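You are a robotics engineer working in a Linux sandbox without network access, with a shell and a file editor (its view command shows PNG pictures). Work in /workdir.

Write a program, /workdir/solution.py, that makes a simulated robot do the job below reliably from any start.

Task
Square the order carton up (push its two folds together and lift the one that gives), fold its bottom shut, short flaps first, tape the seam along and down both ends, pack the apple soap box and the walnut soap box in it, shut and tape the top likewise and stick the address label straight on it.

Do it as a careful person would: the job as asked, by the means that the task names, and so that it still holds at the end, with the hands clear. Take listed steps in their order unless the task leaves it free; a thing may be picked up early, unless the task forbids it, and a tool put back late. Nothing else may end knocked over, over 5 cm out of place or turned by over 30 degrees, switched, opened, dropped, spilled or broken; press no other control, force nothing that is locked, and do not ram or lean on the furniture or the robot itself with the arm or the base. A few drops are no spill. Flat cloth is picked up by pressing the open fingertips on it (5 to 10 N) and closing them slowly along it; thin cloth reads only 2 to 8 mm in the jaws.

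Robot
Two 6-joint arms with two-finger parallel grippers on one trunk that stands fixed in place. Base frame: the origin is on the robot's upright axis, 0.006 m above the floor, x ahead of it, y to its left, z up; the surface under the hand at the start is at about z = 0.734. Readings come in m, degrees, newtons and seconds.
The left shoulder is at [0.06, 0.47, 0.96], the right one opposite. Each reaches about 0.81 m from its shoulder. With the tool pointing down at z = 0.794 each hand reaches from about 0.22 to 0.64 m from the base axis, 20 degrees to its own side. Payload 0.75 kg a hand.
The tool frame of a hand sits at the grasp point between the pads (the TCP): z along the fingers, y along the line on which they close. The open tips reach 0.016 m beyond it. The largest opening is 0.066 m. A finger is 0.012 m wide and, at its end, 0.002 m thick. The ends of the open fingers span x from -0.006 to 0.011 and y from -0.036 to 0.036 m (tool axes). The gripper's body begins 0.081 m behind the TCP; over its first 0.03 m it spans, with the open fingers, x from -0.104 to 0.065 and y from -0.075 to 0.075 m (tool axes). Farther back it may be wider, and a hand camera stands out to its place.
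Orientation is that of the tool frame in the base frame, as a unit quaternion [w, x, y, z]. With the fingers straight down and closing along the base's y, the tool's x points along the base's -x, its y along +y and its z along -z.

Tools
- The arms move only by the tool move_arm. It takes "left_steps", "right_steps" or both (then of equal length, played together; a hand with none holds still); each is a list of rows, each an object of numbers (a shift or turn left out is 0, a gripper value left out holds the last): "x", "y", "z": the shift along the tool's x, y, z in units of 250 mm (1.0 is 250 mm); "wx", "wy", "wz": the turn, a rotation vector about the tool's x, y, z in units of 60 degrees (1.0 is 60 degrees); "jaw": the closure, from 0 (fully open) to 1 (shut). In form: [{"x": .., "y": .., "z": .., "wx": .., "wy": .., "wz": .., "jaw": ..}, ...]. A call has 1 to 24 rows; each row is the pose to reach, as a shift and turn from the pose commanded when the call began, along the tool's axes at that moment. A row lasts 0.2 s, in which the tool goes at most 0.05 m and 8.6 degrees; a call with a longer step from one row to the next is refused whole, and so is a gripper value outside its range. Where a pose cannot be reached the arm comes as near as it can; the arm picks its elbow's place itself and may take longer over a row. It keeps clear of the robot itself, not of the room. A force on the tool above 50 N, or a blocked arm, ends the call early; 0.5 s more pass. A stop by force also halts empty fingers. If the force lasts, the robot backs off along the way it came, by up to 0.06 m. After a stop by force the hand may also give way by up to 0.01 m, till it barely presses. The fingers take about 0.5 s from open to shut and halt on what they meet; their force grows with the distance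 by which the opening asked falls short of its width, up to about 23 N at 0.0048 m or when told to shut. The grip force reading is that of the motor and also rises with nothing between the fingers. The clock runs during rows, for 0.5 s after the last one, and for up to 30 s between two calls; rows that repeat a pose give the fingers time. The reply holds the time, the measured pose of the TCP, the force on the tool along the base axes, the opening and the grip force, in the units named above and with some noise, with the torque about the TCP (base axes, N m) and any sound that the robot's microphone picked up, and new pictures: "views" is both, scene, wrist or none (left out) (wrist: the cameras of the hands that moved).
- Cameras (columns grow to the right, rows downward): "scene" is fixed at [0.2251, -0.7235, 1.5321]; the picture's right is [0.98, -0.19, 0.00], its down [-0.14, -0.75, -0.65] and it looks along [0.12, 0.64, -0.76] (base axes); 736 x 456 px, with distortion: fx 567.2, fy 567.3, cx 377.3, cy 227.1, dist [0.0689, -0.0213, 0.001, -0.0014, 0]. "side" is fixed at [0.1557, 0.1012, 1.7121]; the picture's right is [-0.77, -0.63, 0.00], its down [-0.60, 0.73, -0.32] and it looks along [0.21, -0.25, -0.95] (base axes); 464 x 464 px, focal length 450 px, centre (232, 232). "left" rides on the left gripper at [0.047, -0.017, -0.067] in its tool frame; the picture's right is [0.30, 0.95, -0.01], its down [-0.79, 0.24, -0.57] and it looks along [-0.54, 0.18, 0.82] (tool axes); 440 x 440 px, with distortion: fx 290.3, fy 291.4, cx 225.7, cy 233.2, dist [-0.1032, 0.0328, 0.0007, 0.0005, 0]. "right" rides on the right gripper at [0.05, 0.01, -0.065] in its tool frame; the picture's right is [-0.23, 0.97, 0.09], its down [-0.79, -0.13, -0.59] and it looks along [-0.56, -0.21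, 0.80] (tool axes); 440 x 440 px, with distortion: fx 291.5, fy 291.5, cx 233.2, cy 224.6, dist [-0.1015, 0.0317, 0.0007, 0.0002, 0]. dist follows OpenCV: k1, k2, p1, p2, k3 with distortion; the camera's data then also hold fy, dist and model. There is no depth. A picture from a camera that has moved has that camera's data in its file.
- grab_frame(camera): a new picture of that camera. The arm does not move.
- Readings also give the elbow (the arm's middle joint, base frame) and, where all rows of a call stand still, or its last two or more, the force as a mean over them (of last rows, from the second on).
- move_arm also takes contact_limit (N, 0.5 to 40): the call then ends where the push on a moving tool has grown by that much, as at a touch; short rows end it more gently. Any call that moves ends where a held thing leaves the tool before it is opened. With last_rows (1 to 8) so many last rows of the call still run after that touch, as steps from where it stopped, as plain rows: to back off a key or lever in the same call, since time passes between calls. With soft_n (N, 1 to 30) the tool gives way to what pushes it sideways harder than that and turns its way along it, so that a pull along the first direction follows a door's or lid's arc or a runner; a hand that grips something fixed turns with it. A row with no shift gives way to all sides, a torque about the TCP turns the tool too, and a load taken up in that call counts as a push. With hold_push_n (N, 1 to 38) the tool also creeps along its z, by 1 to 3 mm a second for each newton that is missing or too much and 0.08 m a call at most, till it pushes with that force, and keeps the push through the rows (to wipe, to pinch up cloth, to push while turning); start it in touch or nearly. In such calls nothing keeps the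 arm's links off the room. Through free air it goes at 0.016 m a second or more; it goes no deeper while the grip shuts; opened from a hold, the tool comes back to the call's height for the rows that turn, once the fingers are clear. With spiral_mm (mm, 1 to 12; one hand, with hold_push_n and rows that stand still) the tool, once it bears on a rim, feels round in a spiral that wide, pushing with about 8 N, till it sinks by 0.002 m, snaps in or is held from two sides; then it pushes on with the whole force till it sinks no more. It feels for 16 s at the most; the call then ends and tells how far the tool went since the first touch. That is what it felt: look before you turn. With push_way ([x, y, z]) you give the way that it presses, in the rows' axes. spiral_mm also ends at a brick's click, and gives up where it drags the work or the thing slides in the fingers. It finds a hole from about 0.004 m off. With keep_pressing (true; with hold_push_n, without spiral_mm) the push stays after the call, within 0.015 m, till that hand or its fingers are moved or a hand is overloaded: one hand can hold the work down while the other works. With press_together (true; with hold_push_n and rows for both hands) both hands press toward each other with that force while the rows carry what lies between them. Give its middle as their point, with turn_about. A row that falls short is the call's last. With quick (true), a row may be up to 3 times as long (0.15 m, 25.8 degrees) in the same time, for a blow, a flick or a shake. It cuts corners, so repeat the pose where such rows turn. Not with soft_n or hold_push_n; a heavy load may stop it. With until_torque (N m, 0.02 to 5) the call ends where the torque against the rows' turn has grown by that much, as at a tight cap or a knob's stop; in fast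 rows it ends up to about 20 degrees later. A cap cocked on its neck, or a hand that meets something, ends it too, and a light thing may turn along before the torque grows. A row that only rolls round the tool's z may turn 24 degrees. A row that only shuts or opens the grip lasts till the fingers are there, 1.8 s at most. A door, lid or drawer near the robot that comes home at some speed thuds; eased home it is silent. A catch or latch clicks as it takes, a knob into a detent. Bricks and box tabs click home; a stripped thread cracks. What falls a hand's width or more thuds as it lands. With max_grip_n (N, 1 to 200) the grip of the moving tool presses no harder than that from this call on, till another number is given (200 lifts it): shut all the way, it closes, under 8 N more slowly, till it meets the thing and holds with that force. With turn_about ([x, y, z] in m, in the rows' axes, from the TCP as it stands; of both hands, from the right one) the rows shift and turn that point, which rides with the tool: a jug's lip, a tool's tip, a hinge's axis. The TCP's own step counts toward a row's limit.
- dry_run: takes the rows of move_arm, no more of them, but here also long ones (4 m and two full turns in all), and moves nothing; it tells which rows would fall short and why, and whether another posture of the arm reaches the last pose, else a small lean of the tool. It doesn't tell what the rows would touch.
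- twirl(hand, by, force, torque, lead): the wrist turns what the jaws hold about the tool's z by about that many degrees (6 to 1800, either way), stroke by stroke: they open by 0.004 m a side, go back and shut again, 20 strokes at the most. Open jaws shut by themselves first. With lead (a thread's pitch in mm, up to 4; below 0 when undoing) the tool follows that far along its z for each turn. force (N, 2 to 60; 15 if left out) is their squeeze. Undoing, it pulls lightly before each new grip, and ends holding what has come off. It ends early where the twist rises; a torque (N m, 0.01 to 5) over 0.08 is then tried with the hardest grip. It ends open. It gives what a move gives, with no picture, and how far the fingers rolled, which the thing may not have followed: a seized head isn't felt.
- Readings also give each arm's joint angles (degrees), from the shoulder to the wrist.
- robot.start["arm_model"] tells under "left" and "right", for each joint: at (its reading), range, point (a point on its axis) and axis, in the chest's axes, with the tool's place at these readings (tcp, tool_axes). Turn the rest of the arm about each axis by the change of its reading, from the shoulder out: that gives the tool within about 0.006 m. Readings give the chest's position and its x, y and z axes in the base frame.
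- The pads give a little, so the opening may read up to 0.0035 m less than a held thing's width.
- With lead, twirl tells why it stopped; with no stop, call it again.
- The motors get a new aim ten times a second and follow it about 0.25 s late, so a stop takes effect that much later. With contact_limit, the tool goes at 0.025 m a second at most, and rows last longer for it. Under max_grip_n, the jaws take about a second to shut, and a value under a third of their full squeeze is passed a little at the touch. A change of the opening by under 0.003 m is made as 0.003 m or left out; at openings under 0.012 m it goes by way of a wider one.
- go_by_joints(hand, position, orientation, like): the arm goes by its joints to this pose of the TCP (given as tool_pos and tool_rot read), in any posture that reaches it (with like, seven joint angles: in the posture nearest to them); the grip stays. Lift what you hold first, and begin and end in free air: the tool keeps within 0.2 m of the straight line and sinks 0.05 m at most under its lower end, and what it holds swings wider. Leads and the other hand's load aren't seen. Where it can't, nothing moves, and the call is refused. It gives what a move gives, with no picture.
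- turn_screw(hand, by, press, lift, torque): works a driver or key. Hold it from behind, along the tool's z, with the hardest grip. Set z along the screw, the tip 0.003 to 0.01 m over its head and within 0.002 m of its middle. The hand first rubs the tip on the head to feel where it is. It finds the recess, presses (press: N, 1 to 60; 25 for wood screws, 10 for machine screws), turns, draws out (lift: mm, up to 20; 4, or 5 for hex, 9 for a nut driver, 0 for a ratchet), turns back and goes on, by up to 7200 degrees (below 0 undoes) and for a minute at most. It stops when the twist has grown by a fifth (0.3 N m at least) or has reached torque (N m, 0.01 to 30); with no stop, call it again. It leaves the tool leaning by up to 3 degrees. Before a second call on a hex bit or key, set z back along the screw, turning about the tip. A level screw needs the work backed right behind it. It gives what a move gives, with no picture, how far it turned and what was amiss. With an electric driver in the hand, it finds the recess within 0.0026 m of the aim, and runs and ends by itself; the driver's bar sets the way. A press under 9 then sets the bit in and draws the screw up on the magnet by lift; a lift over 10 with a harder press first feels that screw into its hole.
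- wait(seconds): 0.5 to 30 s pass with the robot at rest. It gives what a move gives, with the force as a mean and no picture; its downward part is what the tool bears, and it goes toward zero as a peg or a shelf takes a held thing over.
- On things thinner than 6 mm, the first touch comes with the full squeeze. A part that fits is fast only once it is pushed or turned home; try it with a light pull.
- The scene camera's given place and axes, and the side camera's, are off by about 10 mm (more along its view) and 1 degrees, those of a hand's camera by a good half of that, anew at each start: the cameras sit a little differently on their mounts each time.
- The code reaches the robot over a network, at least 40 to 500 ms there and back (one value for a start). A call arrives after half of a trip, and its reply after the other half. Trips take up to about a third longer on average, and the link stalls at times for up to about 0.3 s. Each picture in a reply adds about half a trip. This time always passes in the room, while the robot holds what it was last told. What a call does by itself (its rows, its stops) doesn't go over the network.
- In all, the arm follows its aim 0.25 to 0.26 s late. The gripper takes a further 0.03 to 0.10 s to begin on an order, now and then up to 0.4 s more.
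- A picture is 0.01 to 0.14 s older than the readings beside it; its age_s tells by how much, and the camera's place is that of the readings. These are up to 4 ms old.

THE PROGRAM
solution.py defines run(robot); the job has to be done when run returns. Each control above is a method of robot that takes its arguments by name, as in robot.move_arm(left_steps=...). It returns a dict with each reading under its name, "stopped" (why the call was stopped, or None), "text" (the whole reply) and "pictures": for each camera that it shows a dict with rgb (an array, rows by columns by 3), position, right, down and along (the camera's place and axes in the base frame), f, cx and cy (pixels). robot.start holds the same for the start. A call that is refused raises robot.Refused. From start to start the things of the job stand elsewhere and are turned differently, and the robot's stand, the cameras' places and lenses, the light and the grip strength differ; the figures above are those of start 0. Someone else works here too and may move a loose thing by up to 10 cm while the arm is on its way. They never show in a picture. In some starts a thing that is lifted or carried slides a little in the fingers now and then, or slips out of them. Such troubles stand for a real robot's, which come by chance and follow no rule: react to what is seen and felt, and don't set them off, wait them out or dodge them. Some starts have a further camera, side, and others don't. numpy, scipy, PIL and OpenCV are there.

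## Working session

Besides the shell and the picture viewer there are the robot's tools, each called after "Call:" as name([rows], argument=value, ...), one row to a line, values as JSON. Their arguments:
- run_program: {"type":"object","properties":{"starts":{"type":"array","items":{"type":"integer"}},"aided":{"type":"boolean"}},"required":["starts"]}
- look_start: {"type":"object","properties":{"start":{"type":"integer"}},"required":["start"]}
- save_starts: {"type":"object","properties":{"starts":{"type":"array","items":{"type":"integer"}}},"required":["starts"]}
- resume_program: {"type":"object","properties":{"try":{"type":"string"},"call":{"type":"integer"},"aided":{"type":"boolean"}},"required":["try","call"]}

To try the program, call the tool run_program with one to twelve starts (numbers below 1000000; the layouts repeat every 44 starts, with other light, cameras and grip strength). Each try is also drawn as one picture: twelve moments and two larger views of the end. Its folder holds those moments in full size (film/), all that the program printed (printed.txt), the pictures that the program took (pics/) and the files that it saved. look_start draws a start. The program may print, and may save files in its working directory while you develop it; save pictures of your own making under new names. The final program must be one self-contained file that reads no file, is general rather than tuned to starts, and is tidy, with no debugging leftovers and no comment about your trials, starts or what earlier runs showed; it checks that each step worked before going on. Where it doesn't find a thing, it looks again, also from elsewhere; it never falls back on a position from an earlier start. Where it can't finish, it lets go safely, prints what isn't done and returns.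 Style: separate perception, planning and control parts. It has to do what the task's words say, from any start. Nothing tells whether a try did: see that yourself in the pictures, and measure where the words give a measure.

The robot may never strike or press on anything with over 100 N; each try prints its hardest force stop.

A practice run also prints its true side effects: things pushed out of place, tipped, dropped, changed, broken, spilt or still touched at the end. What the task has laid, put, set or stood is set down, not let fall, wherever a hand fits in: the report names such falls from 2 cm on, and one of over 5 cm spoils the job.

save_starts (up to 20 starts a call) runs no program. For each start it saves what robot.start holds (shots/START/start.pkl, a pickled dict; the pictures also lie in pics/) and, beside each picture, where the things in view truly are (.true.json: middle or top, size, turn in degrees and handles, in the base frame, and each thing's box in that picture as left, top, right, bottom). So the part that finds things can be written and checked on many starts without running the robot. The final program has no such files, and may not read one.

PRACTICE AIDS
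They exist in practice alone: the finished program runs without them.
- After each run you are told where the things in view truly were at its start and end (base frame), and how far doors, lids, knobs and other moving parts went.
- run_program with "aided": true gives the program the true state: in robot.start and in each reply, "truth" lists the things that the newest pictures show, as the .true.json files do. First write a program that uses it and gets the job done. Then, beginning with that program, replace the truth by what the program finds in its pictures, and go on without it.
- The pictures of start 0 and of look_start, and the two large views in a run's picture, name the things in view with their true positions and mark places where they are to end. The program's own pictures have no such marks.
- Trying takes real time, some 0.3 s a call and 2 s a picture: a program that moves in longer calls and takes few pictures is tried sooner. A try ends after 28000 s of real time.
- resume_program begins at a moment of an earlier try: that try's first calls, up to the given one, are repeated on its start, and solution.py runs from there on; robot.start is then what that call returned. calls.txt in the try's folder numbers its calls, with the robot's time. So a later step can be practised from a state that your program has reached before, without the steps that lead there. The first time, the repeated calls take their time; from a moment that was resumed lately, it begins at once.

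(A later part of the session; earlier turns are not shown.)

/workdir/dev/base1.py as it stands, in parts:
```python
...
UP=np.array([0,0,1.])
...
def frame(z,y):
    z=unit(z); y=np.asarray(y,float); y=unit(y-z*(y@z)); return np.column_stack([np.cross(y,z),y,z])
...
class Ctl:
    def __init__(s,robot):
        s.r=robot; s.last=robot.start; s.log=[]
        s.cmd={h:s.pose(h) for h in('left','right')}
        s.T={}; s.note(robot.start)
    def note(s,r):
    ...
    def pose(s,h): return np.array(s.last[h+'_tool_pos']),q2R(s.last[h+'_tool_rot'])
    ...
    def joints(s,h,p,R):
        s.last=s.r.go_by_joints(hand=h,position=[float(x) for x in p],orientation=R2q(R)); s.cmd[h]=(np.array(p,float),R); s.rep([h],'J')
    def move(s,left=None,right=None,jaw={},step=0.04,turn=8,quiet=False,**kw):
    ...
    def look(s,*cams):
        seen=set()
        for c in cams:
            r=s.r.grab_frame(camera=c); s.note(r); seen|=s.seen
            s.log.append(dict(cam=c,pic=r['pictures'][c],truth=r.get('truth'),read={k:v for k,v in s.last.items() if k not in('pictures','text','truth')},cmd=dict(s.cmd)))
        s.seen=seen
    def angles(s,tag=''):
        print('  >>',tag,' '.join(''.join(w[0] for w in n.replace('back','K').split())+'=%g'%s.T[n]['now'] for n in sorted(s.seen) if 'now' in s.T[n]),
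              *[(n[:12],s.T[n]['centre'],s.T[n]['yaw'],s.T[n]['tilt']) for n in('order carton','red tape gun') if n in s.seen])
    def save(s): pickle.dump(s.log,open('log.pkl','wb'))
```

Call:
run_program(starts=[3], aided=true)

```text
start 3: the program ran to its end; ended at 21 s after 20 calls; force stops 0; side effects: order box right is still touched; picture: runs/005_start3/film.png
truly, at the start (base frame, m): order carton middle [0.403, -0.085, 0.739], turned -82.0 degrees; apple soap box middle [0.366, 0.352, 0.752], turned -157.0 degrees; order carton inside top [0.359, -0.091, 0.816], turned -82.0 degrees; walnut soap box middle [0.364, 0.217, 0.752], turned 119.0 degrees; address label middle [0.533, 0.14, 0.813], turned -75.0 degrees; order carton left bottom flap middle [0.314, -0.062, 0.746], turned to 0.0 degrees (shut 90.0, open 0.0); order carton left wall middle [0.398, -0.05, 0.746], turned to 2.0 degrees (shut 90.0, open 0.0); order carton front bottom flap middle [0.316, -0.098, 0.739], turned to 0.0 degrees (shut 90.0, open 0.0); order carton left top flap middle [0.482, -0.038, 0.746], turned to 0.0 degrees (shut 90.0, open 0.0); order carton front top flap middle [0.491, -0.072, 0.739], turned to 0.0 degrees (shut 90.0, open 0.0); order carton back bottom flap middle [0.337, -0.246, 0.748], turned to 0.0 degrees (shut 90.0, open 0.0); order carton back wall middle [0.425, -0.233, 0.748], turned to 178.0 degrees (shut 90.0, open 0.0); label feeder middle [0.558, 0.146, 0.775], turned -75.0 degrees; order carton right bottom flap middle [0.346, -0.28, 0.742], turned to -0.0 degrees (shut 90.0, open 0.0); order carton right wall middle [0.43, -0.268, 0.742], turned to 2.0 degrees (shut 90.0, open 0.0); order carton back top flap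 middle [0.513, -0.22, 0.748], turned to 0.0 degrees (shut 90.0, open 0.0)
truly, at the end (base frame, m): order carton middle [0.41, -0.063, 0.739], turned -80.0 degrees; apple soap box middle [0.366, 0.352, 0.752], turned -157.0 degrees; order carton inside top [0.366, -0.07, 0.816], turned -80.0 degrees; walnut soap box middle [0.364, 0.217, 0.752], turned 119.0 degrees; address label middle [0.533, 0.14, 0.813], turned -75.0 degrees; order carton left wall middle [0.404, -0.028, 0.746], turned to 2.0 degrees (shut 90.0, open 0.0); order carton right wall middle [0.443, -0.245, 0.742], turned to 2.0 degrees (shut 90.0, open 0.0); order carton left top flap middle [0.488, -0.013, 0.746], turned to 0.0 degrees (shut 90.0, open 0.0); order carton back wall middle [0.436, -0.21, 0.748], turned to 178.0 degrees (shut 90.0, open 0.0); order carton right bottom flap middle [0.359, -0.259, 0.742], turned to -0.0 degrees (shut 90.0, open 0.0); order carton left bottom flap middle [0.321, -0.043, 0.746], turned to 0.0 degrees (shut 90.0, open 0.0); order carton front top flap middle [0.498, -0.047, 0.739], turned to 0.1 degrees (shut 90.0, open 0.0); order carton back bottom flap middle [0.349, -0.226, 0.748], turned to 0.0 degrees (shut 90.0, open 0.0); order carton back top flap middle [0.524, -0.195, 0.748], turned to 0.0 degrees (shut 90.0, open 0.0); order carton front bottom flap middle [0.323, -0.078, 0.739], turned to 0.1 degrees (shut 90.0, open 0.0); red tape gun middle [0.504, -0.495, 0.766], turned 11.0 degrees
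truly, parts that move: order carton left bottom flap turns from 90 (shut) to 0 (open) degrees: 0 at the start, 0 to 0 on the way, 0 at the end; order carton left wall turns from 90 (shut) to 0 (open) degrees: 2 at the start, 2 to 2 on the way, 2 at the end; order carton front bottom flap turns from 90 (shut) to 0 (open) degrees: 0 at the start, 0 to 0.1 on the way, 0.1 at the end; order carton left top flap turns from 90 (shut) to 0 (open) degrees: 0 at the start, 0 to 0 on the way, 0 at the end; order carton front top flap turns from 90 (shut) to 0 (open) degrees: 0 at the start, 0 to 0.1 on the way, 0.1 at the end; order carton back bottom flap turns from 90 (shut) to 0 (open) degrees: 0 at the start, 0 to 0 on the way, 0 at the end; order carton back wall turns from 90 (shut) to 0 (open) degrees: 178 at the start, 178 to 178 on the way, 178 at the end; order carton right bottom flap turns from 90 (shut) to 0 (open) degrees: -0 at the start, -0 to -0 on the way, -0 at the end
  
 r at [ 0.435 -0.332  0.75 ] err [ -1. -15.  -4.] [-0.5  0.7 -0.7] F [-1.5, -8.6, 8.4] gap 0.0 t 10.7  
 l at [0.385 0.042 0.751] err [-0.  5.  0.] [0.6 0.5 0.1] F [-5.0, 10.8, 14.8] gap 0.0 t 10.7  
  >>  Kbf=0 Ktf=0 Kw=178 fbf=0 ftf=0 lbf=0 ltf=0 lw=2 ('order carton', [0.402, -0.071, 0.739], -82.0, 0) ('red tape gun', [0.504, -0.495, 0.766], 11.0, 0)
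 r at [ 0.437 -0.332  0.75 ] err [  3. -29.  -5.] [-0.6  0.8 -2.4] F [-4.6, -12.9, 1.6] gap 0.0 t 12.2  
 l at [0.385 0.042 0.751] err [-0.  5.  0.] [ 0.6  0.3 -0.2] F [-7.0, 10.1, 17.2] gap 0.0 t 12.2  
  >>  Kbf=0 Ktf=0 Kw=178 fbf=0 ftf=0 lbf=0 ltf=0 lw=2 ('order carton', [0.403, -0.071, 0.739], -82.0, 0) ('red tape gun', [0.504, -0.495, 0.766], 11.0, 0)
 r at [ 0.44  -0.331  0.75 ] err [  8. -39.  -6.] [-0.9  0.5 -3.3] F [-3.4, -16.9, 2.7] gap 0.0 t 13.5  
 l at [0.385 0.042 0.751] err [-0.  5.  0.] [ 0.6  0.4 -0.4] F [-7.1, 10.6, 17.5] gap 0.0 t 13.5  
  >>  Kbf=0 Ktf=0 Kw=178 fbf=0 ftf=0 lbf=0 ltf=0 lw=2 ('order carton', [0.404, -0.071, 0.739], -81.0, 0) ('red tape gun', [0.504, -0.495, 0.766], 11.0, 0)
 r at [ 0.444 -0.331  0.751] err [ 13. -48.  -7.] [-1.2  0.2 -4.1] F [-2.8, -21.0, 2.8] gap 0.0 t 14.8  
 l at [0.385 0.042 0.751] err [-0.  5.  0.] [ 0.6  0.4 -0.5] F [-6.2, 10.9, 18.2] gap 0.0 t 14.8  
  >>  Kbf=0 Ktf=0 Kw=178 fbf=0 ftf=0 lbf=0 ltf=0 lw=2 ('order carton', [0.405, -0.07, 0.739], -81.0, 0) ('red tape gun', [0.504, -0.495, 0.766], 11.0, 0)
 r at [ 0.445 -0.331  0.751] err [0. 0. 0.] [0. 0. 0.] F [-1.1, -0.4, 1.2] gap 0.0 t 16.4 stopped in row 3 (right hand): the arm was blocked; the commanded pose is now the measured one 
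 l at [0.385 0.042 0.751] err [-1.  5.  1.] [ 0.6  0.2 -0.7] F [2.0, -0.4, 0.1] gap 0.0 t 16.4 stopped in row 3 (right hand): the arm was blocked; the commanded pose is now the measured one 
  >>  Kbf=0 Ktf=0 Kw=178 fbf=0 ftf=0 lbf=0 ltf=0 lw=2 ('order carton', [0.406, -0.07, 0.739], -80.0, 0) ('red tape gun', [0.504, -0.495, 0.766], 11.0, 0)
 r at [ 0.451 -0.322  0.755] err [0. 0. 0.] [0. 0. 0.] F [2.7, 0.3, 1.3] gap 0.0 t 20.3 stopped in row 15 (right hand): the arm was blocked; the commanded pose is now the measured one 
 l at [0.39  0.05  0.751] err [ 4. 13.  1.] [ 1.2  0.3 -1.3] F [1.6, -0.3, 0.3] gap 0.0 t 20.3 stopped in row 15 (right hand): the arm was blocked; the commanded pose is now the measured one 
  >>  Kbf=0 Ktf=0 Kw=178 fbf=0.1 ftf=0.1 lbf=0 ltf=0 lw=2 ('order carton', [0.41, -0.063, 0.739], -80.0, 0) ('red tape gun', [0.504, -0.495, 0.766], 11.0, 0)
```

```bash
cd /workdir; cat dev/base1.py > solution.py; cat >> solution.py <<'EOF'
def run(robot):
    c=Ctl(robot); T=c.T['order carton']
    zt=T['foot_top_z'][0]; a=np.radians(T['yaw']+90)
    ex=np.array([np.cos(a),np.sin(a),0]); ey=np.cross(UP,ex); o=np.array([*T['centre'][:2],zt])
    P=lambda x,y,z:o+ex*x+ey*y+UP*z
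    RL=frame(-UP-ey*1.0,ey); RR=frame(-UP+ey*1.0,ey)
    tip=lambda p,R:(p-R[:,2]*0.014,R)
    c.move(left=c.cmd['left'],right=c.cmd['right'],jaw={'left':1,'right':1},quiet=True)
    c.joints('left',*tip(P(0,0.116,0.08),RL)); c.joints('right',*tip(P(0,-0.275,0.08),RR))
    c.move(left=tip(P(0,0.116,0.02),RL),right=tip(P(0,-0.275,0.02),RR),quiet=True)
    c.move(left=tip(P(0,0.116,-0.004),RL),right=tip(P(0,-0.275,-0.002),RR),step=0.004)
    z0=c.pose('right')[0][2]
    c.move(right=tip(P(0,-0.245,0.002),RR),step=0.005,quiet=True)
    for h in (0.003,0.005,0.007,0.009,0.011):
        z=0.003
        c.move(right=tip(P(0,-0.268,z),RR),step=0.01,quiet=True)
        for k in range(8):
            e=z0+h-c.pose('right')[0][2]
            if e<0.0006: break
            z+=max(e*0.8,0.001); c.move(right=tip(P(0,-0.268,z),RR),quiet=True)
        c.move(right=tip(P(0,-0.24,z),RR),step=0.005,quiet=True); print('h',h,c.pose('right')[0][2]-z0)
        c.move(right=tip(P(-0.012,-0.205,z),RR),step=0.005,quiet=True)
        c.move(right=tip(P(-0.012,-0.205,z+0.02),RR),step=0.003)
        c.look('right','scene');c.angles()
        if c.T['left wall']['now']>5: break
        c.move(right=tip(P(0,-0.24,z),RR),step=0.005,quiet=True)
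    else: return
    arc=lambda d,r=0.15:tip(P(0,-0.11+0.008-r*np.cos(np.radians(d)),r*np.sin(np.radians(d))),RR)
    cur=30
    for d in (50,90,115):
        c.move(right=[arc(x) for x in np.linspace(cur,d,8)[1:]],step=0.02,quiet=True); cur=d
        c.look('scene');c.angles(d)
    c.move(right=[arc(x) for x in np.linspace(cur,50,8)[1:]],step=0.02,quiet=True)
    c.look('scene');c.angles('back')
    robot.wait(seconds=10); c.look('scene','side');c.angles('wait')
EOF
```

```text
(no output)
```

Call:
run_program(starts=[3], aided=true)

```text
start 3: the program ran to its end; ended at 80 s after 67 calls; force stops 0; side effects: order label is still touched; picture: runs/006_start3/film.png
truly, at the start (base frame, m): order carton middle [0.403, -0.085, 0.739], turned -82.0 degrees; apple soap box middle [0.366, 0.352, 0.752], turned -157.0 degrees; order carton inside top [0.359, -0.091, 0.816], turned -82.0 degrees; walnut soap box middle [0.364, 0.217, 0.752], turned 119.0 degrees; address label middle [0.533, 0.14, 0.813], turned -75.0 degrees; order carton left bottom flap middle [0.314, -0.062, 0.746], turned to 0.0 degrees (shut 90.0, open 0.0); order carton left wall middle [0.398, -0.05, 0.746], turned to 2.0 degrees (shut 90.0, open 0.0); order carton front bottom flap middle [0.316, -0.098, 0.739], turned to 0.0 degrees (shut 90.0, open 0.0); order carton left top flap middle [0.482, -0.038, 0.746], turned to 0.0 degrees (shut 90.0, open 0.0); order carton front top flap middle [0.491, -0.072, 0.739], turned to 0.0 degrees (shut 90.0, open 0.0); order carton back bottom flap middle [0.337, -0.246, 0.748], turned to 0.0 degrees (shut 90.0, open 0.0); order carton back wall middle [0.425, -0.233, 0.748], turned to 178.0 degrees (shut 90.0,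 open 0.0); label feeder middle [0.558, 0.146, 0.775], turned -75.0 degrees; order carton right bottom flap middle [0.346, -0.28, 0.742], turned to -0.0 degrees (shut 90.0, open 0.0); order carton right wall middle [0.43, -0.268, 0.742], turned to 2.0 degrees (shut 90.0, open 0.0); order carton back top flap middle [0.513, -0.22, 0.748], turned to 0.0 degrees (shut 90.0, open 0.0)
truly, at the end (base frame, m): order carton middle [0.396, -0.036, 0.739], turned -84.0 degrees; apple soap box middle [0.366, 0.352, 0.752], turned -157.0 degrees; order carton inside top [0.352, -0.041, 0.816], turned -84.0 degrees; walnut soap box middle [0.364, 0.217, 0.752], turned 119.0 degrees; address label middle [0.533, 0.14, 0.819], turned -74.0 degrees; order carton left wall middle [0.392, -0.001, 0.746], turned to 2.0 degrees (shut 90.0, open 0.0); order carton left top flap middle [0.477, 0.008, 0.746], turned to 0.0 degrees (shut 90.0, open 0.0); order carton left bottom flap middle [0.308, -0.01, 0.746], turned to 0.0 degrees (shut 90.0, open 0.0); order carton front top flap middle [0.485, -0.026, 0.739], turned to -0.0 degrees (shut 90.0, open 0.0); order carton right wall middle [0.417, -0.22, 0.742], turned to 2.0 degrees (shut 90.0, open 0.0); order carton front bottom flap middle [0.308, -0.046, 0.739], turned to 0.0 degrees (shut 90.0, open 0.0); order carton right top flap middle [0.501, -0.211, 0.742], turned to 0.0 degrees (shut 90.0, open 0.0); order carton back wall middle [0.413, -0.185, 0.748], turned to 178.0 degrees (shut 90.0, open 0.0); order carton right bottom flap middle [0.332, -0.229, 0.742], turned to 0.0 degrees (shut 90.0, open 0.0); order carton back top flap middle [0.501, -0.175, 0.748], turned to 0.1 degrees (shut 90.0, open 0.0); red tape gun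 middle [0.504, -0.495, 0.766], turned 11.0 degrees
truly, parts that move: order carton left bottom flap turns from 90 (shut) to 0 (open) degrees: 0 at the start, 0 to 0 on the way, 0 at the end; order carton left wall turns from 90 (shut) to 0 (open) degrees: 2 at the start, 2 to 2 on the way, 2 at the end; order carton front bottom flap turns from 90 (shut) to 0 (open) degrees: 0 at the start, 0 to 0 on the way, 0 at the end; order carton left top flap turns from 90 (shut) to 0 (open) degrees: 0 at the start, 0 to 0 on the way, 0 at the end; order carton front top flap turns from 90 (shut) to 0 (open) degrees: 0 at the start, 0 to 0 on the way, -0 at the end; order carton back bottom flap turns from 90 (shut) to 0 (open) degrees: 0 at the start, 0 to 0.1 on the way, 0.1 at the end; order carton back wall turns from 90 (shut) to 0 (open) degrees: 178 at the start, 178 to 178 on the way, 178 at the end; order carton right bottom flap turns from 90 (shut) to 0 (open) degrees: -0 at the start, -0 to -0 on the way, 0 at the end
J l at [0.385 0.041 0.824] err [-0.  1. -3.] [ 0.6  0.6 -0. ] F [1.2, -0.3, 2.4] gap 0.0 t 3.6  
J r at [ 0.442 -0.368  0.825] err [-1. -0. -2.] [-0.4  0.7  0.2] F [2.1, -0.2, 1.7] gap 0.0 t 5.6  
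 l at [0.39  0.039 0.758] err [ 4. -1. 15.] [-0.2 -3.7 -2.6] F [-13.6, 11.5, 26.2] gap 0.0 t 8.7  
 r at [ 0.437 -0.366  0.744] err [-6.  1. -1.] [0.1 1.2 0.3] F [-8.5, -1.0, 9.3] gap 0.0 t 8.7  
h 0.003 0.0031999999999999806
 r at [ 0.417 -0.301  0.766] err [ -4.  -1. -13.] [-0.2  1.4  0.2] F [4.0, 1.1, -5.9] gap 0.0 t 24.1  
  >>  Kbf=0 Ktf=0 Kw=178 fbf=-0 ftf=-0 lbf=0 ltf=0 lw=2 rbf=-0 rtf=-0 rw=2 ('order carton', [0.396, -0.036, 0.745], -84.0, 3)
h 0.005 0.005700000000000038
 r at [ 0.418 -0.301  0.769] err [ -3.  -2. -11.] [-0.2  1.4  0. ] F [6.3, 2.0, -4.7] gap 0.0 t 40.1  
  >>  Kbf=0.1 Ktf=0.1 Kw=178 fbf=0 ftf=-0 lbf=0 ltf=0 lw=2 rbf=0 rtf=0 rw=2 ('order carton', [0.396, -0.036, 0.739], -84.0, 0)
h 0.007 0.008599999999999941
 r at [ 0.418 -0.301  0.773] err [ -3.  -2. -11.] [-0.2  1.4 -0.2] F [6.5, -0.1, -5.1] gap 0.0 t 52.9  
  >>  Kbf=0.1 Ktf=0.1 Kw=178 fbf=0 ftf=-0 lbf=0 ltf=0 lw=2 rbf=0 rtf=0 rw=2 ('order carton', [0.396, -0.036, 0.739], -84.0, 0)
h 0.009 0.010199999999999987
 r at [ 0.418 -0.302  0.774] err [ -3.  -3. -12.] [-0.2  1.3 -0.1] F [5.6, 0.9, -5.4] gap 0.0 t 65.2  
  >>  Kbf=0.1 Ktf=0.1 Kw=178 fbf=0 ftf=-0 lbf=0 ltf=0 lw=2 rbf=0 rtf=0 rw=2 ('order carton', [0.396, -0.036, 0.739], -84.0, 0)
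h 0.011 0.01200000000000001
 r at [ 0.418 -0.301  0.773] err [ -4.  -2. -14.] [-0.2  1.4 -0.1] F [3.7, 0.6, -5.4] gap 0.0 t 77.6  
  >>  Kbf=0.1 Ktf=0.1 Kw=178 fbf=0 ftf=-0 lbf=0 ltf=0 lw=2 rbf=0 rtf=0 rw=2 ('order carton', [0.396, -0.036, 0.739], -84.0, 0)
```

```bash
cd /workdir; sed -i 's/RL=frame(-UP-ey\*1.0,ey)/RL=frame(-UP-ey*0.9,-ey)/' solution.py
```

```text
(no output)
```

Call:
run_program(starts=[3], aided=true)

```text
start 3: the program ran to its end; ended at 80 s after 67 calls; force stops 0; side effects: order box is still touched; order box back is still touched; picture: runs/007_start3/film.png
truly, at the start (base frame, m): order carton middle [0.403, -0.085, 0.739], turned -82.0 degrees; apple soap box middle [0.366, 0.352, 0.752], turned -157.0 degrees; order carton inside top [0.359, -0.091, 0.816], turned -82.0 degrees; walnut soap box middle [0.364, 0.217, 0.752], turned 119.0 degrees; address label middle [0.533, 0.14, 0.813], turned -75.0 degrees; order carton left bottom flap middle [0.314, -0.062, 0.746], turned to 0.0 degrees (shut 90.0, open 0.0); order carton left wall middle [0.398, -0.05, 0.746], turned to 2.0 degrees (shut 90.0, open 0.0); order carton front bottom flap middle [0.316, -0.098, 0.739], turned to 0.0 degrees (shut 90.0, open 0.0); order carton left top flap middle [0.482, -0.038, 0.746], turned to 0.0 degrees (shut 90.0, open 0.0); order carton front top flap middle [0.491, -0.072, 0.739], turned to 0.0 degrees (shut 90.0, open 0.0); order carton back bottom flap middle [0.337, -0.246, 0.748], turned to 0.0 degrees (shut 90.0, open 0.0); order carton back wall middle [0.425, -0.233, 0.748], turned to 178.0 degrees (shut 90.0, open 0.0); label feeder middle [0.558, 0.146, 0.775], turned -75.0 degrees; order carton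 right bottom flap middle [0.346, -0.28, 0.742], turned to -0.0 degrees (shut 90.0, open 0.0); order carton right wall middle [0.43, -0.268, 0.742], turned to 2.0 degrees (shut 90.0, open 0.0); order carton back top flap middle [0.513, -0.22, 0.748], turned to 0.0 degrees (shut 90.0, open 0.0)
truly, at the end (base frame, m): order carton middle [0.406, -0.074, 0.741], turned -83.0 degrees; apple soap box middle [0.366, 0.352, 0.752], turned -157.0 degrees; order carton inside top [0.362, -0.078, 0.818], turned -83.0 degrees; walnut soap box middle [0.364, 0.217, 0.752], turned 119.0 degrees; address label middle [0.533, 0.14, 0.813], turned -75.0 degrees; order carton left wall middle [0.402, -0.039, 0.747], turned to 2.0 degrees (shut 90.0, open 0.0); order carton right wall middle [0.428, -0.258, 0.746], turned to 2.0 degrees (shut 90.0, open 0.0); order carton left top flap middle [0.487, -0.029, 0.747], turned to 0.0 degrees (shut 90.0, open 0.0); order carton right top flap middle [0.513, -0.248, 0.746], turned to -0.0 degrees (shut 90.0, open 0.0); order carton back wall middle [0.424, -0.223, 0.752], turned to 178.0 degrees (shut 90.0, open 0.0); order carton left bottom flap middle [0.318, -0.049, 0.747], turned to 0.0 degrees (shut 90.0, open 0.0); order carton right bottom flap middle [0.344, -0.268, 0.746], turned to -0.1 degrees (shut 90.0, open 0.0); order carton front top flap middle [0.495, -0.063, 0.741], turned to 0.1 degrees (shut 90.0, open 0.0); order carton back top flap middle [0.512, -0.212, 0.752], turned to 0.0 degrees (shut 90.0, open 0.0); order carton front bottom flap middle [0.318, -0.084, 0.741], turned to 0.1 degrees (shut 90.0, open 0.0); order carton back bottom flap middle [0.336, -0.233, 0.752], turned to 0.1 degrees (shut 90.0, open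 0.0)
truly, parts that move: order carton left bottom flap turns from 90 (shut) to 0 (open) degrees: 0 at the start, 0 to 0 on the way, 0 at the end; order carton left wall turns from 90 (shut) to 0 (open) degrees: 2 at the start, 2 to 4.4 on the way, 2 at the end; order carton front bottom flap turns from 90 (shut) to 0 (open) degrees: 0 at the start, 0 to 0.1 on the way, 0.1 at the end; order carton left top flap turns from 90 (shut) to 0 (open) degrees: 0 at the start, 0 to 0 on the way, 0 at the end; order carton front top flap turns from 90 (shut) to 0 (open) degrees: 0 at the start, 0 to 0.1 on the way, 0.1 at the end; order carton back bottom flap turns from 90 (shut) to 0 (open) degrees: 0 at the start, 0 to 0.1 on the way, 0.1 at the end; order carton back wall turns from 90 (shut) to 0 (open) degrees: 178 at the start, 175.6 to 178 on the way, 178 at the end; order carton right bottom flap turns from 90 (shut) to 0 (open) degrees: -0 at the start, -0.1 to -0 on the way, -0.1 at the end
J l at [0.386 0.041 0.824] err [ 0.  2. -4.] [ 0.5 -0.5 -0.8] F [1.0, 0.0, 2.2] gap 0.0 t 3.8  
J r at [ 0.441 -0.368  0.825] err [-1. -0. -2.] [-0.1  0.6  0.3] F [2.1, -0.1, 1.5] gap 0.0 t 5.8  
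 l at [0.381 0.044 0.744] err [-4.  5.  1.] [ 0.3  0.4 -0.5] F [-15.5, 21.4, 24.5] gap 0.0 t 8.7  
 r at [ 0.437 -0.367  0.744] err [-6.  1. -1.] [ 0.2  1.2 -0.1] F [-8.8, -0.6, 9.5] gap 0.0 t 8.7  
h 0.003 0.0023999999999999577
 r at [ 0.434 -0.336  0.765] err [ 13. -37. -13.] [-1.2  0.2 -4.5] F [5.4, -14.7, -5.2] gap 0.0 t 24.1  
  >>  Kbf=0 Ktf=0 Kw=178 fbf=0 ftf=-0 lbf=0 ltf=0 lw=2 rbf=-0 rtf=-0 rw=2 ('order carton', [0.408, -0.073, 0.745], -82.0, 3)
h 0.005 0.0043999999999999595
 r at [ 0.434 -0.337  0.767] err [ 13. -37. -12.] [-1.3  0.1 -4.8] F [6.7, -15.5, -4.9] gap 0.0 t 40.1  
  >>  Kbf=0 Ktf=0 Kw=178 fbf=0.1 ftf=0 lbf=0 ltf=0 lw=2 rbf=-0 rtf=-0 rw=2 ('order carton', [0.408, -0.074, 0.745], -83.0, 3)
h 0.007 0.008299999999999974
 r at [ 0.433 -0.336  0.772] err [ 12. -37. -12.] [-1.2  0.  -4.7] F [7.4, -15.0, -4.2] gap 0.0 t 52.9  
  >>  Kbf=0 Ktf=0 Kw=175.8 fbf=0.1 ftf=0 lbf=0 ltf=0 lw=4.2 rbf=-0 rtf=-0 rw=4.2 ('order carton', [0.407, -0.074, 0.744], -83.0, 2)
h 0.009 0.00979999999999992
 r at [ 0.434 -0.337  0.774] err [ 13. -37. -12.] [-1.2  0.1 -4.6] F [6.5, -15.2, -4.3] gap 0.0 t 65.2  
  >>  Kbf=0 Ktf=0 Kw=178 fbf=0.1 ftf=0 lbf=0 ltf=0 lw=2 rbf=-0 rtf=-0 rw=2 ('order carton', [0.407, -0.074, 0.746], -83.0, 3)
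h 0.011 0.01189999999999991
 r at [ 0.433 -0.336  0.773] err [ 12. -36. -14.] [-1.2  0.1 -4.5] F [6.6, -15.0, -4.5] gap 0.0 t 77.6  
  >>  Kbf=0.1 Ktf=0 Kw=178 fbf=0.1 ftf=0.1 lbf=0 ltf=0 lw=2 rbf=-0.1 rtf=-0 rw=2 ('order carton', [0.406, -0.074, 0.745], -83.0, 3)
```

```bash
cd /workdir; grep -n "52.9\|53\.[0-9]" runs/007_start3/calls.txt; cat dev/base1.py > solution.py; cat >> solution.py <<'EOF'
def run(robot):
    import os
    print(os.getcwd(), os.listdir('.'))
    c=Ctl(robot); c.look('scene'); T=c.T['order carton']
    zt=0.737; a=np.radians(T['yaw']+90)
    ex=np.array([np.cos(a),np.sin(a),0]); ey=np.cross(UP,ex); o=np.array([*T['centre'][:2],zt])
    P=lambda x,y,z:o+ex*x+ey*y+UP*z
    RR=frame(-UP+ey*1.0,ey)
    tip=lambda p,R:(p-R[:,2]*0.014,R)
    c.cmd['right']=(c.pose('right')[0]-np.array([12,-37,-12])*1e-3,RR)
    for k in range(4):
        c.move(right=(c.cmd['right'][0]+ey*0.003,None))
        c.look('scene');c.angles()
        if c.T['left wall']['now']>15: break
    else:
      for F in (20,25,30,35):
        c.move(right=[c.cmd['right']]*8,hold_push_n=F,push_way=list(RR.T@ey)); print(c.last['text'][-300:])
        c.look('scene');c.angles()
        if c.T['left wall']['now']>15: break
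      return
    arc=lambda d,r=0.15:tip(P(0,-0.11+0.008-r*np.cos(np.radians(d)),0.01+r*np.sin(np.radians(d))),RR)
    cur=35
    for d in (50,90,115):
        c.move(right=[arc(x) for x in np.linspace(cur,d,8)[1:]],step=0.02); cur=d
        c.look('scene');c.angles(d)
    c.move(right=[arc(x) for x in np.linspace(cur,50,8)[1:]],step=0.02,quiet=True)
    c.look('scene');c.angles('back')
    robot.wait(seconds=10); c.look('scene','side');c.angles('wait')
EOF
```

```text
44:44 52.9 s move_arm
45:45 53.0 s grab_frame
46:46 53.1 s grab_frame
```

Call:
resume_program(try="007_start3", call=46, aided=true)

```text
start 3: the program ran to its end; ended at 65 s after 17 calls; force stops 0; side effects: order box is still touched; picture: runs/008_start3/film.png
truly, at the start (base frame, m): order carton middle [0.403, -0.085, 0.739], turned -82.0 degrees; apple soap box middle [0.366, 0.352, 0.752], turned -157.0 degrees; order carton inside top [0.359, -0.091, 0.816], turned -82.0 degrees; walnut soap box middle [0.364, 0.217, 0.752], turned 119.0 degrees; address label middle [0.533, 0.14, 0.813], turned -75.0 degrees; order carton left bottom flap middle [0.314, -0.062, 0.746], turned to 0.0 degrees (shut 90.0, open 0.0); order carton left wall middle [0.398, -0.05, 0.746], turned to 2.0 degrees (shut 90.0, open 0.0); order carton front bottom flap middle [0.316, -0.098, 0.739], turned to 0.0 degrees (shut 90.0, open 0.0); order carton left top flap middle [0.482, -0.038, 0.746], turned to 0.0 degrees (shut 90.0, open 0.0); order carton front top flap middle [0.491, -0.072, 0.739], turned to 0.0 degrees (shut 90.0, open 0.0); order carton back bottom flap middle [0.337, -0.246, 0.748], turned to 0.0 degrees (shut 90.0, open 0.0); order carton back wall middle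 [0.425, -0.233, 0.748], turned to 178.0 degrees (shut 90.0, open 0.0); label feeder middle [0.558, 0.146, 0.775], turned -75.0 degrees; order carton right bottom flap middle [0.346, -0.28, 0.742], turned to -0.0 degrees (shut 90.0, open 0.0); order carton right wall middle [0.43, -0.268, 0.742], turned to 2.0 degrees (shut 90.0, open 0.0); order carton back top flap middle [0.513, -0.22, 0.748], turned to 0.0 degrees (shut 90.0, open 0.0)
truly, at the end (base frame, m): order carton middle [0.409, -0.073, 0.74], turned -83.0 degrees; apple soap box middle [0.366, 0.352, 0.752], turned -157.0 degrees; order carton inside top [0.364, -0.079, 0.816], turned -83.0 degrees; walnut soap box middle [0.364, 0.217, 0.752], turned 119.0 degrees; address label middle [0.533, 0.14, 0.813], turned -75.0 degrees; order carton back wall middle [0.427, -0.222, 0.748], turned to 178.0 degrees (shut 90.0, open 0.0); order carton back top flap middle [0.515, -0.211, 0.748], turned to 0.1 degrees (shut 90.0, open 0.0); order carton left wall middle [0.404, -0.038, 0.746], turned to 2.0 degrees (shut 90.0, open 0.0); order carton back bottom flap middle [0.339, -0.233, 0.748], turned to 0.1 degrees (shut 90.0, open 0.0); order carton left top flap middle [0.488, -0.028, 0.746], turned to 0.0 degrees (shut 90.0, open 0.0); order carton left bottom flap middle [0.32, -0.049, 0.746], turned to 0.0 degrees (shut 90.0, open 0.0); order carton front top flap middle [0.497, -0.062, 0.74], turned to 0.1 degrees (shut 90.0, open 0.0); order carton front bottom flap middle [0.32, -0.084, 0.74], turned to 0.1 degrees (shut 90.0, open 0.0); label feeder middle [0.558, 0.146, 0.775], turned -75.0 degrees; red tape gun middle [0.504, -0.495, 0.766], turned 11.0 degrees; carton leaflet middle [0.831, -0.133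, 0.87], turned -80.0 degrees
truly, parts that move: order carton left bottom flap turns from 90 (shut) to 0 (open) degrees: 0 at the start, 0 to 0 on the way, 0 at the end; order carton left wall turns from 90 (shut) to 0 (open) degrees: 2 at the start, 2 to 10 on the way, 2 at the end; order carton front bottom flap turns from 90 (shut) to 0 (open) degrees: 0 at the start, 0 to 0.1 on the way, 0.1 at the end; order carton left top flap turns from 90 (shut) to 0 (open) degrees: 0 at the start, 0 to 0 on the way, 0 at the end; order carton front top flap turns from 90 (shut) to 0 (open) degrees: 0 at the start, 0 to 0.1 on the way, 0.1 at the end; order carton back bottom flap turns from 90 (shut) to 0 (open) degrees: 0 at the start, 0 to 0.1 on the way, 0.1 at the end; order carton back wall turns from 90 (shut) to 0 (open) degrees: 178 at the start, 170 to 178 on the way, 178 at the end; order carton right bottom flap turns from 90 (shut) to 0 (open) degrees: -0 at the start, -0 to -0 on the way, -0 at the end
bf=0 ltf=0 lw=9.7 rbf=-0 rtf=-0 ('order carton', [0.407, -0.074, 0.74], -83.0, 0) ('red tape gun', [0.504, -0.495, 0.766], 11.0, 0)
 r at [ 0.436 -0.335  0.772] err [ 16. -48. -12.] [-1.5 -0.2 -4.7] F [7.8, -22.0, -2.0] gap 0.0 t 59.0  
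per_force: 25.4
right_joint angles: [-0.4, 35.2, 0.0, 112.5, 58.9, 53.5, -48.4]
right_elbow: [0.281, -0.471, 1.1711]
right joints allow a turn about the tool's z of: [220.0, -120.0]
chest position: [-0.0004, -0.0002, 0.96]
chest axes: [[1.0, 0.0, 0.0003], [0.0, 1.0, 0.0002], [-0.0003, -0.0002, 1.0]]
  >>  Kbf=0 Ktf=0 Kw=170.3 fbf=0.1 ftf=0 lbf=0 ltf=0 lw=9.7 rbf=-0 rtf=-0 ('order carton', [0.408, -0.074, 0.74], -83.0, 0) ('red tape gun', [0.504, -0.495, 0.766], 11.0, 0)
 r at [ 0.439 -0.336  0.773] err [0. 0. 0.] [0. 0. 0.] F [0.5, -0.3, 0.8] gap 0.0 t 60.5 stopped in row 4 (right hand): the arm was blocked; the commanded pose is now the measured one 
-0.4721, 1.1708]
right joints allow a turn about the tool's z of: [220.0, -120.0]
chest position: [-0.0001, 0.0, 0.96]
chest axes: [[1.0, 0.0001, 0.0], [-0.0001, 1.0, 0.0], [0.0, 0.0, 1.0]]
stops so far: 1
stopped in row 4 (right hand): the arm was blocked; the commanded pose is now the measured one
  >>  Kbf=0 Ktf=0 Kw=175.3 fbf=0.1 ftf=0 lbf=0 ltf=0 lw=4.7 rbf=-0 rtf=-0 ('order carton', [0.41, -0.073, 0.744], -82.0, 2) ('red tape gun', [0.504, -0.495, 0.766], 11.0, 0)
 r at [ 0.434 -0.288  0.772] err [-5. 47. -0.] [-0.   0.4  0.6] F [-3.5, -1.0, 1.9] gap 0.0 t 62.8  
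gripper_force: 25.3
right_joint angles: [6.7, 35.1, 0.0, 112.5, 63.4, 50.0, -45.9]
right_elbow: [0.28, -0.4441, 1.171]
right joints allow a turn about the tool's z of: [220.0, -130.0]
chest position: [-0.0001, 0.0, 0.96]
chest axes: [[1.0, 0.0, 0.0], [0.0, 1.0, 0.0], [0.0, 0.0, 1.0]]
stops so far: 1
  >>  Kbf=0.1 Ktf=0.1 Kw=178 fbf=0.1 ftf=0.1 lbf=0 ltf=0 lw=2 ('order carton', [0.409, -0.073, 0.74], -83.0, 0) ('red tape gun', [0.504, -0.495, 0.766], 11.0, 0)
 r at [ 0.433 -0.241  0.771] err [-6. 94. -1.] [-0.1  0.3  0.6] F [-4.9, -1.7, 2.9] gap 0.0 t 65.1  
pper_force: 25.7
right_joint angles: [13.7, 36.0, 0.0, 110.8, 67.0, 46.8, -42.6]
right_elbow: [0.2781, -0.4169, 1.168]
right joints allow a turn about the tool's z of: [210.0, -130.0]
chest position: [-0.0001, 0.0, 0.96]
chest axes: [[1.0, 0.0, 0.0], [0.0, 1.0, 0.0], [0.0, 0.0, 1.0]]
stops so far: 1
  >>  Kbf=0.1 Ktf=0.1 Kw=178 fbf=0.1 ftf=0.1 lbf=0 ltf=0 lw=2 ('order carton', [0.409, -0.073, 0.74], -83.0, 0) ('red tape gun', [0.504, -0.495, 0.766], 11.0, 0)
```

```bash
cd /workdir; head -7 runs/008_start3/printed.txt | cut -c1-250; cat dev/base1.py > solution.py; cat >> solution.py <<'EOF'
def run(robot):
    c=Ctl(robot); c.look('scene'); T=c.T['order carton']
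    zt=0.737; a=np.radians(T['yaw']+90)
    ex=np.array([np.cos(a),np.sin(a),0]); ey=np.cross(UP,ex); o=np.array([*T['centre'][:2],zt])
    P=lambda x,y,z:o+ex*x+ey*y+UP*z
    RR=frame(-UP+ey*1.0,ey)
    tip=lambda p,R:(p-R[:,2]*0.014,R)
    c.cmd['right']=(c.pose('right')[0]-np.array([12,-37,-12])*1e-3,RR)
    arc=lambda d,lead=0:tip(P(-lead*0.3,-0.11+lead-0.15*np.cos(np.radians(d)),0.014+0.15*np.sin(np.radians(d))),RR)
    c.move(right=[arc(10,0.04),arc(20,0.035),arc(30,0.02)],step=0.008); c.look('scene');c.angles()
    cur=30
    for d in (50,20,90,40,115,50):
        c.move(right=[arc(x) for x in np.linspace(cur,d,8)[1:]],step=0.02); cur=d
        c.look('scene');c.angles(d)
        if d==20: arc=lambda d,lead=0:tip(P(0,-0.11-0.004-0.13*np.cos(np.radians(d)),0.004+0.13*np.sin(np.radians(d))),RR)
    robot.wait(seconds=10); c.look('scene','side');c.angles('wait')
EOF
sed -i "s/for n in('order carton','red tape gun') if/for n in s.show if/; s/s.T={}; s.note/s.show=['order carton']; s.T={}; s.note/" solution.py dev/base1.py
```

```text
/workdir/runs/008_start3 ['.link', 'solution.py', 'printed.txt', 'pics']
 r at [ 0.433 -0.336  0.773] err [ 12. -39. -11.] [-1.2  0.2 -3.5] F [7.8, -17.1, -2.8] gap 0.0 t 54.1  
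  >>  Kbf=0 Ktf=0 Kw=170 fbf=0.1 ftf=0 lbf=0 ltf=0 lw=10 rbf=-0 rtf=-0 ('order carton', [0.407, -0.074, 0.74], -83.0, 0) ('red tape gun', [0.504, -0.495, 0.766], 11.0, 0)
 r at [ 0.433 -0.336  0.773] err [ 13. -42. -11.] [-1.3  0.1 -3.8] F [6.3, -18.8, -2.6] gap 0.0 t 55.0  
  >>  Kbf=0 Ktf=0 Kw=170.1 fbf=0.1 ftf=0 lbf=0 ltf=0 lw=9.9 rbf=-0 rtf=-0 ('order carton', [0.407, -0.074, 0.74], -83.0, 0) ('red tape gun', [0.504, -0.495, 0.766], 11.0, 0)
 r at [ 0.435 -0.335  0.773] err [ 14. -45. -12.] [-1.4  0.1 -4.2] F [6.4, -20.5, -1.7] gap 0.0 t 55.9  
  >>  Kbf=0 Ktf=0 Kw=170.2 fbf=0.1 ftf=0 lbf=0 ltf=0 lw=9.8 rbf=-0 rtf=-0 ('order carton', [0.407, -0.074, 0.74], -83.0, 0) ('red tape gun', [0.504, -0.495, 0.766], 11.0, 0)
```

Call:
resume_program(try="007_start3", call=46, aided=true)

```text
start 3: the program ran to its end; ended at 83 s after 18 calls; force stops 0; side effects: order box is still touched; picture: runs/009_start3/film.png
truly, at the start (base frame, m): order carton middle [0.403, -0.085, 0.739], turned -82.0 degrees; apple soap box middle [0.366, 0.352, 0.752], turned -157.0 degrees; order carton inside top [0.359, -0.091, 0.816], turned -82.0 degrees; walnut soap box middle [0.364, 0.217, 0.752], turned 119.0 degrees; address label middle [0.533, 0.14, 0.813], turned -75.0 degrees; order carton left bottom flap middle [0.314, -0.062, 0.746], turned to 0.0 degrees (shut 90.0, open 0.0); order carton left wall middle [0.398, -0.05, 0.746], turned to 2.0 degrees (shut 90.0, open 0.0); order carton front bottom flap middle [0.316, -0.098, 0.739], turned to 0.0 degrees (shut 90.0, open 0.0); order carton left top flap middle [0.482, -0.038, 0.746], turned to 0.0 degrees (shut 90.0, open 0.0); order carton front top flap middle [0.491, -0.072, 0.739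], turned to 0.0 degrees (shut 90.0, open 0.0); order carton back bottom flap middle [0.337, -0.246, 0.748], turned to 0.0 degrees (shut 90.0, open 0.0); order carton back wall middle [0.425, -0.233, 0.748], turned to 178.0 degrees (shut 90.0, open 0.0); label feeder middle [0.558, 0.146, 0.775], turned -75.0 degrees; order carton right bottom flap middle [0.346, -0.28, 0.742], turned to -0.0 degrees (shut 90.0, open 0.0); order carton right wall middle [0.43, -0.268, 0.742], turned to 2.0 degrees (shut 90.0, open 0.0); order carton back top flap middle [0.513, -0.22, 0.748], turned to 0.0 degrees (shut 90.0, open 0.0)
truly, at the end (base frame, m): order carton middle [0.404, -0.074, 0.74], turned -85.0 degrees; apple soap box middle [0.366, 0.352, 0.752], turned -157.0 degrees; order carton inside top [0.36, -0.079, 0.816], turned -85.0 degrees; walnut soap box middle [0.364, 0.217, 0.752], turned 119.0 degrees; address label middle [0.533, 0.14, 0.813], turned -75.0 degrees; order carton left wall middle [0.401, -0.039, 0.752], turned to 6.1 degrees (shut 90.0, open 0.0); order carton back wall middle [0.418, -0.223, 0.759], turned to 173.9 degrees (shut 90.0, open 0.0); order carton left top flap middle [0.485, -0.031, 0.752], turned to 0.0 degrees (shut 90.0, open 0.0); order carton left bottom flap middle [0.316, -0.047, 0.752], turned to -0.0 degrees (shut 90.0, open 0.0); order carton back top flap middle [0.507, -0.214, 0.759], turned to 0.0 degrees (shut 90.0, open 0.0); order carton front top flap middle [0.492, -0.066, 0.74], turned to 0.1 degrees (shut 90.0, open 0.0); order carton front bottom flap middle [0.316, -0.083, 0.74], turned to 0.1 degrees (shut 90.0, open 0.0); order carton back bottom flap middle [0.33, -0.231, 0.759], turned to 0.0 degrees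 (shut 90.0, open 0.0); label feeder middle [0.558, 0.146, 0.775], turned -75.0 degrees; red tape gun middle [0.504, -0.495, 0.766], turned 11.0 degrees; carton leaflet middle [0.831, -0.133, 0.87], turned -80.0 degrees
truly, parts that move: order carton left bottom flap turns from 90 (shut) to 0 (open) degrees: 0 at the start, 0 to 0 on the way, -0 at the end; order carton left wall turns from 90 (shut) to 0 (open) degrees: 2 at the start, 2 to 34.7 on the way, 6.1 at the end; order carton front bottom flap turns from 90 (shut) to 0 (open) degrees: 0 at the start, 0 to 0.1 on the way, 0.1 at the end; order carton left top flap turns from 90 (shut) to 0 (open) degrees: 0 at the start, 0 to 0 on the way, 0 at the end; order carton front top flap turns from 90 (shut) to 0 (open) degrees: 0 at the start, 0 to 0.1 on the way, 0.1 at the end; order carton back bottom flap turns from 90 (shut) to 0 (open) degrees: 0 at the start, 0 to 0 on the way, 0 at the end; order carton back wall turns from 90 (shut) to 0 (open) degrees: 178 at the start, 145.3 to 178 on the way, 173.9 at the end; order carton right bottom flap turns from 90 (shut) to 0 (open) degrees: -0 at the start, -0.1 to -0 on the way, -0.1 at the end
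 r at [ 0.428 -0.32   0.821] err [ -1. -17. -15.] [-0.8  1.7 -1. ] F [-0.1, -6.1, -3.0] gap 0.0 t 55.6  
  >>  Kbf=0 Ktf=0 Kw=149.9 fbf=0.1 ftf=0 lbf=0 ltf=0 lw=30.1 rbf=-0 rtf=-0 rw=30.1 ('order carton', [0.405, -0.074, 0.74], -84.0, 0)
 r at [ 0.434 -0.305  0.86 ] err [  1. -17. -16.] [-0.9  1.7 -0.8] F [0.4, -5.9, -3.7] gap 0.0 t 57.7  
  >> 50 Kbf=0 Ktf=0 Kw=145.3 fbf=0.1 ftf=0 lbf=0 ltf=0 lw=34.7 rbf=-0 rtf=-0 rw=34.7 ('order carton', [0.408, -0.073, 0.749], -83.0, 5)
 r at [ 0.433 -0.332  0.808] err [-6.  1. -4.] [-0.3  1.2  1.4] F [-5.0, 0.0, 2.2] gap 0.0 t 59.8  
  >> 20 Kbf=0 Ktf=0 Kw=173.9 fbf=0.1 ftf=0.1 lbf=-0 ltf=0 lw=6.1 rbf=-0.1 rtf=-0.1 rw=6.1 ('order carton', [0.404, -0.074, 0.74], -85.0, 0)
 r at [ 0.414 -0.201  0.865] err [ -8.  -4. -15.] [-1.1  2.1  1.3] F [-0.3, -0.2, -3.2] gap 0.0 t 63.3  
  >> 90 Kbf=0 Ktf=0 Kw=173.9 fbf=0.1 ftf=0.1 lbf=-0 ltf=0 lw=6.1 rbf=-0.1 rtf=-0.1 rw=6.1 ('order carton', [0.404, -0.074, 0.74], -85.0, 0)
 r at [ 0.433 -0.295  0.832] err [-1.  1. -3.] [-0.4  0.2  0.9] F [0.4, 0.6, 1.9] gap 0.0 t 65.4  
  >> 40 Kbf=0 Ktf=0 Kw=173.9 fbf=0.1 ftf=0.1 lbf=-0 ltf=0 lw=6.1 rbf=-0.1 rw=6.1 ('order carton', [0.404, -0.074, 0.74], -85.0, 0)
 r at [ 0.408 -0.148  0.862] err [-7. -5. -6.] [-0.8  0.9  1.3] F [-4.8, -2.3, 2.4] gap 0.0 t 68.9  
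  >> 115 Kbf=0 Ktf=0 Kw=173.9 fbf=0.1 ftf=0.1 lbf=-0 ltf=0 lw=6.1 rbf=-0.1 rtf=-0.1 rw=6.1 ('order carton', [0.404, -0.074, 0.74], -85.0, 0)
 r at [ 0.432 -0.279  0.848] err [ 0.  1. -2.] [-0.4  0.1  0.8] F [1.2, 0.7, 1.5] gap 0.0 t 72.4  
  >> 50 Kbf=0 Ktf=0 Kw=173.9 fbf=0.1 ftf=0.1 lbf=-0 ltf=0 lw=6.1 rbf=-0.1 rw=6.1 ('order carton', [0.404, -0.074, 0.74], -85.0, 0)
  >> wait Kbf=0 Ktf=0 Kw=173.9 fbf=0.1 ftf=0.1 lbf=-0 ltf=0 lw=6.1 rbf=-0.1 rw=6.1 ('order carton', [0.404, -0.074, 0.74], -85.0, 0)
```

```bash
cd /workdir
cat >> dev/base1.py <<'EOF'
SIDE={'left':-1,'right':1}
LIM=np.radians([[-175,175],[-104,70],[2,178],[-175,175],[-105,126],[-175,175]])
def Rz(a): c,s=np.cos(a),np.sin(a); return np.array([[c,-s,0],[s,c,0],[0,0,1.]])
def Ry(a): c,s=np.cos(a),np.sin(a); return np.array([[c,0,s],[0,1.,0],[-s,0,c]])
def fk(h,q):
    s=SIDE[h]; S=np.array([.06,-.47*s,.96]); A=Rz(s*q[0]); e=S+A@Ry(q[1])@[.06,0,.3]; B=A@Ry(q[1]+q[2]); w=e+.3*B[:,2]
    R=B@Rz(s*q[3])@Ry(q[4])@Rz(s*q[5]); return w+.2*R[:,2],R
def ik(h,p,R,flip=False):
    s=SIDE[h]; d=p-.2*R[:,2]-[.06,-.47*s,.96]; a=np.arctan2(d[1],d[0]); r=np.hypot(d[0],d[1]); L=np.hypot(r,d[2]); U=np.hypot(.06,.3)
    ce=(L*L-U*U-.09)/(2*U*.3)
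    if abs(ce)>1: return None
    el=np.arccos(ce); up=np.arctan2(r,d[2])-np.arctan2(.3*np.sin(el),U+.3*ce); q1=up-np.arctan2(.06,.3); q2=up+el-q1
    M=(Rz(a)@Ry(q1+q2)).T@R; g=-1 if flip else 1
    return np.array([s*a,q1,q2,s*np.arctan2(g*M[1,2],g*M[0,2]),g*np.arccos(np.clip(M[2,2],-1,1)),s*np.arctan2(g*M[2,1],-g*M[2,0])])
EOF
cat dev/base1.py > solution.py; cat >> solution.py <<'EOF'
def run(robot):
    c=Ctl(robot); c.look('scene'); T=c.T['order carton']
    zt=0.737; a=np.radians(T['yaw']+90)
    ex=np.array([np.cos(a),np.sin(a),0]); ey=np.cross(UP,ex); o=np.array([*T['centre'][:2],zt])
    P=lambda x,y,z:o+ex*x+ey*y+UP*z
    RR=frame(-UP+ey*1.0,ey); RL=frame(-UP-ey*0.9,-ey)
    tip=lambda p,R:(p-R[:,2]*0.014,R)
    c.cmd['right']=(c.pose('right')[0]-np.array([12,-37,-12])*1e-3,RR)
    c.cmd['left']=(c.pose('left')[0]-np.array([-4,5,1])*1e-3,RL)
    arc=lambda d,lead=0:tip(P(-lead*0.4,-0.11+lead-0.15*np.cos(np.radians(d)),0.014+0.15*np.sin(np.radians(d))),RR)
    c.move(right=[arc(10,0.04),arc(20,0.04),arc(30,0.035),arc(40,.03),arc(50,.028)],step=0.008); c.look('scene');c.angles()
    c.move(right=[arc(60,0.025),arc(70,0.02),arc(80,0.02),arc(88,.02)],step=0.012); c.look('scene','left','right');c.angles()
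    pl=c.cmd['left'][0]
    for d in (10,20,30):
        r=np.radians(d); c.move(left=(pl+UP*(0.012+0.22*np.sin(r))-ey*(0.008+.22*(1-np.cos(r))),None),step=0.008); c.look('scene');c.angles(d)
    c.look('left','right')
    c.move(left=(pl+UP*0.01,None),step=0.01); c.look('scene');c.angles()
    c.move(left=(pl+UP*0.01+ey*0.03,None),right=(c.cmd['right'][0]-ey*0.06,None),step=0.01); c.look('scene');c.angles()
    robot.wait(seconds=10); c.look('scene','side');c.angles('wait')
EOF
```

```text
(no output)
```

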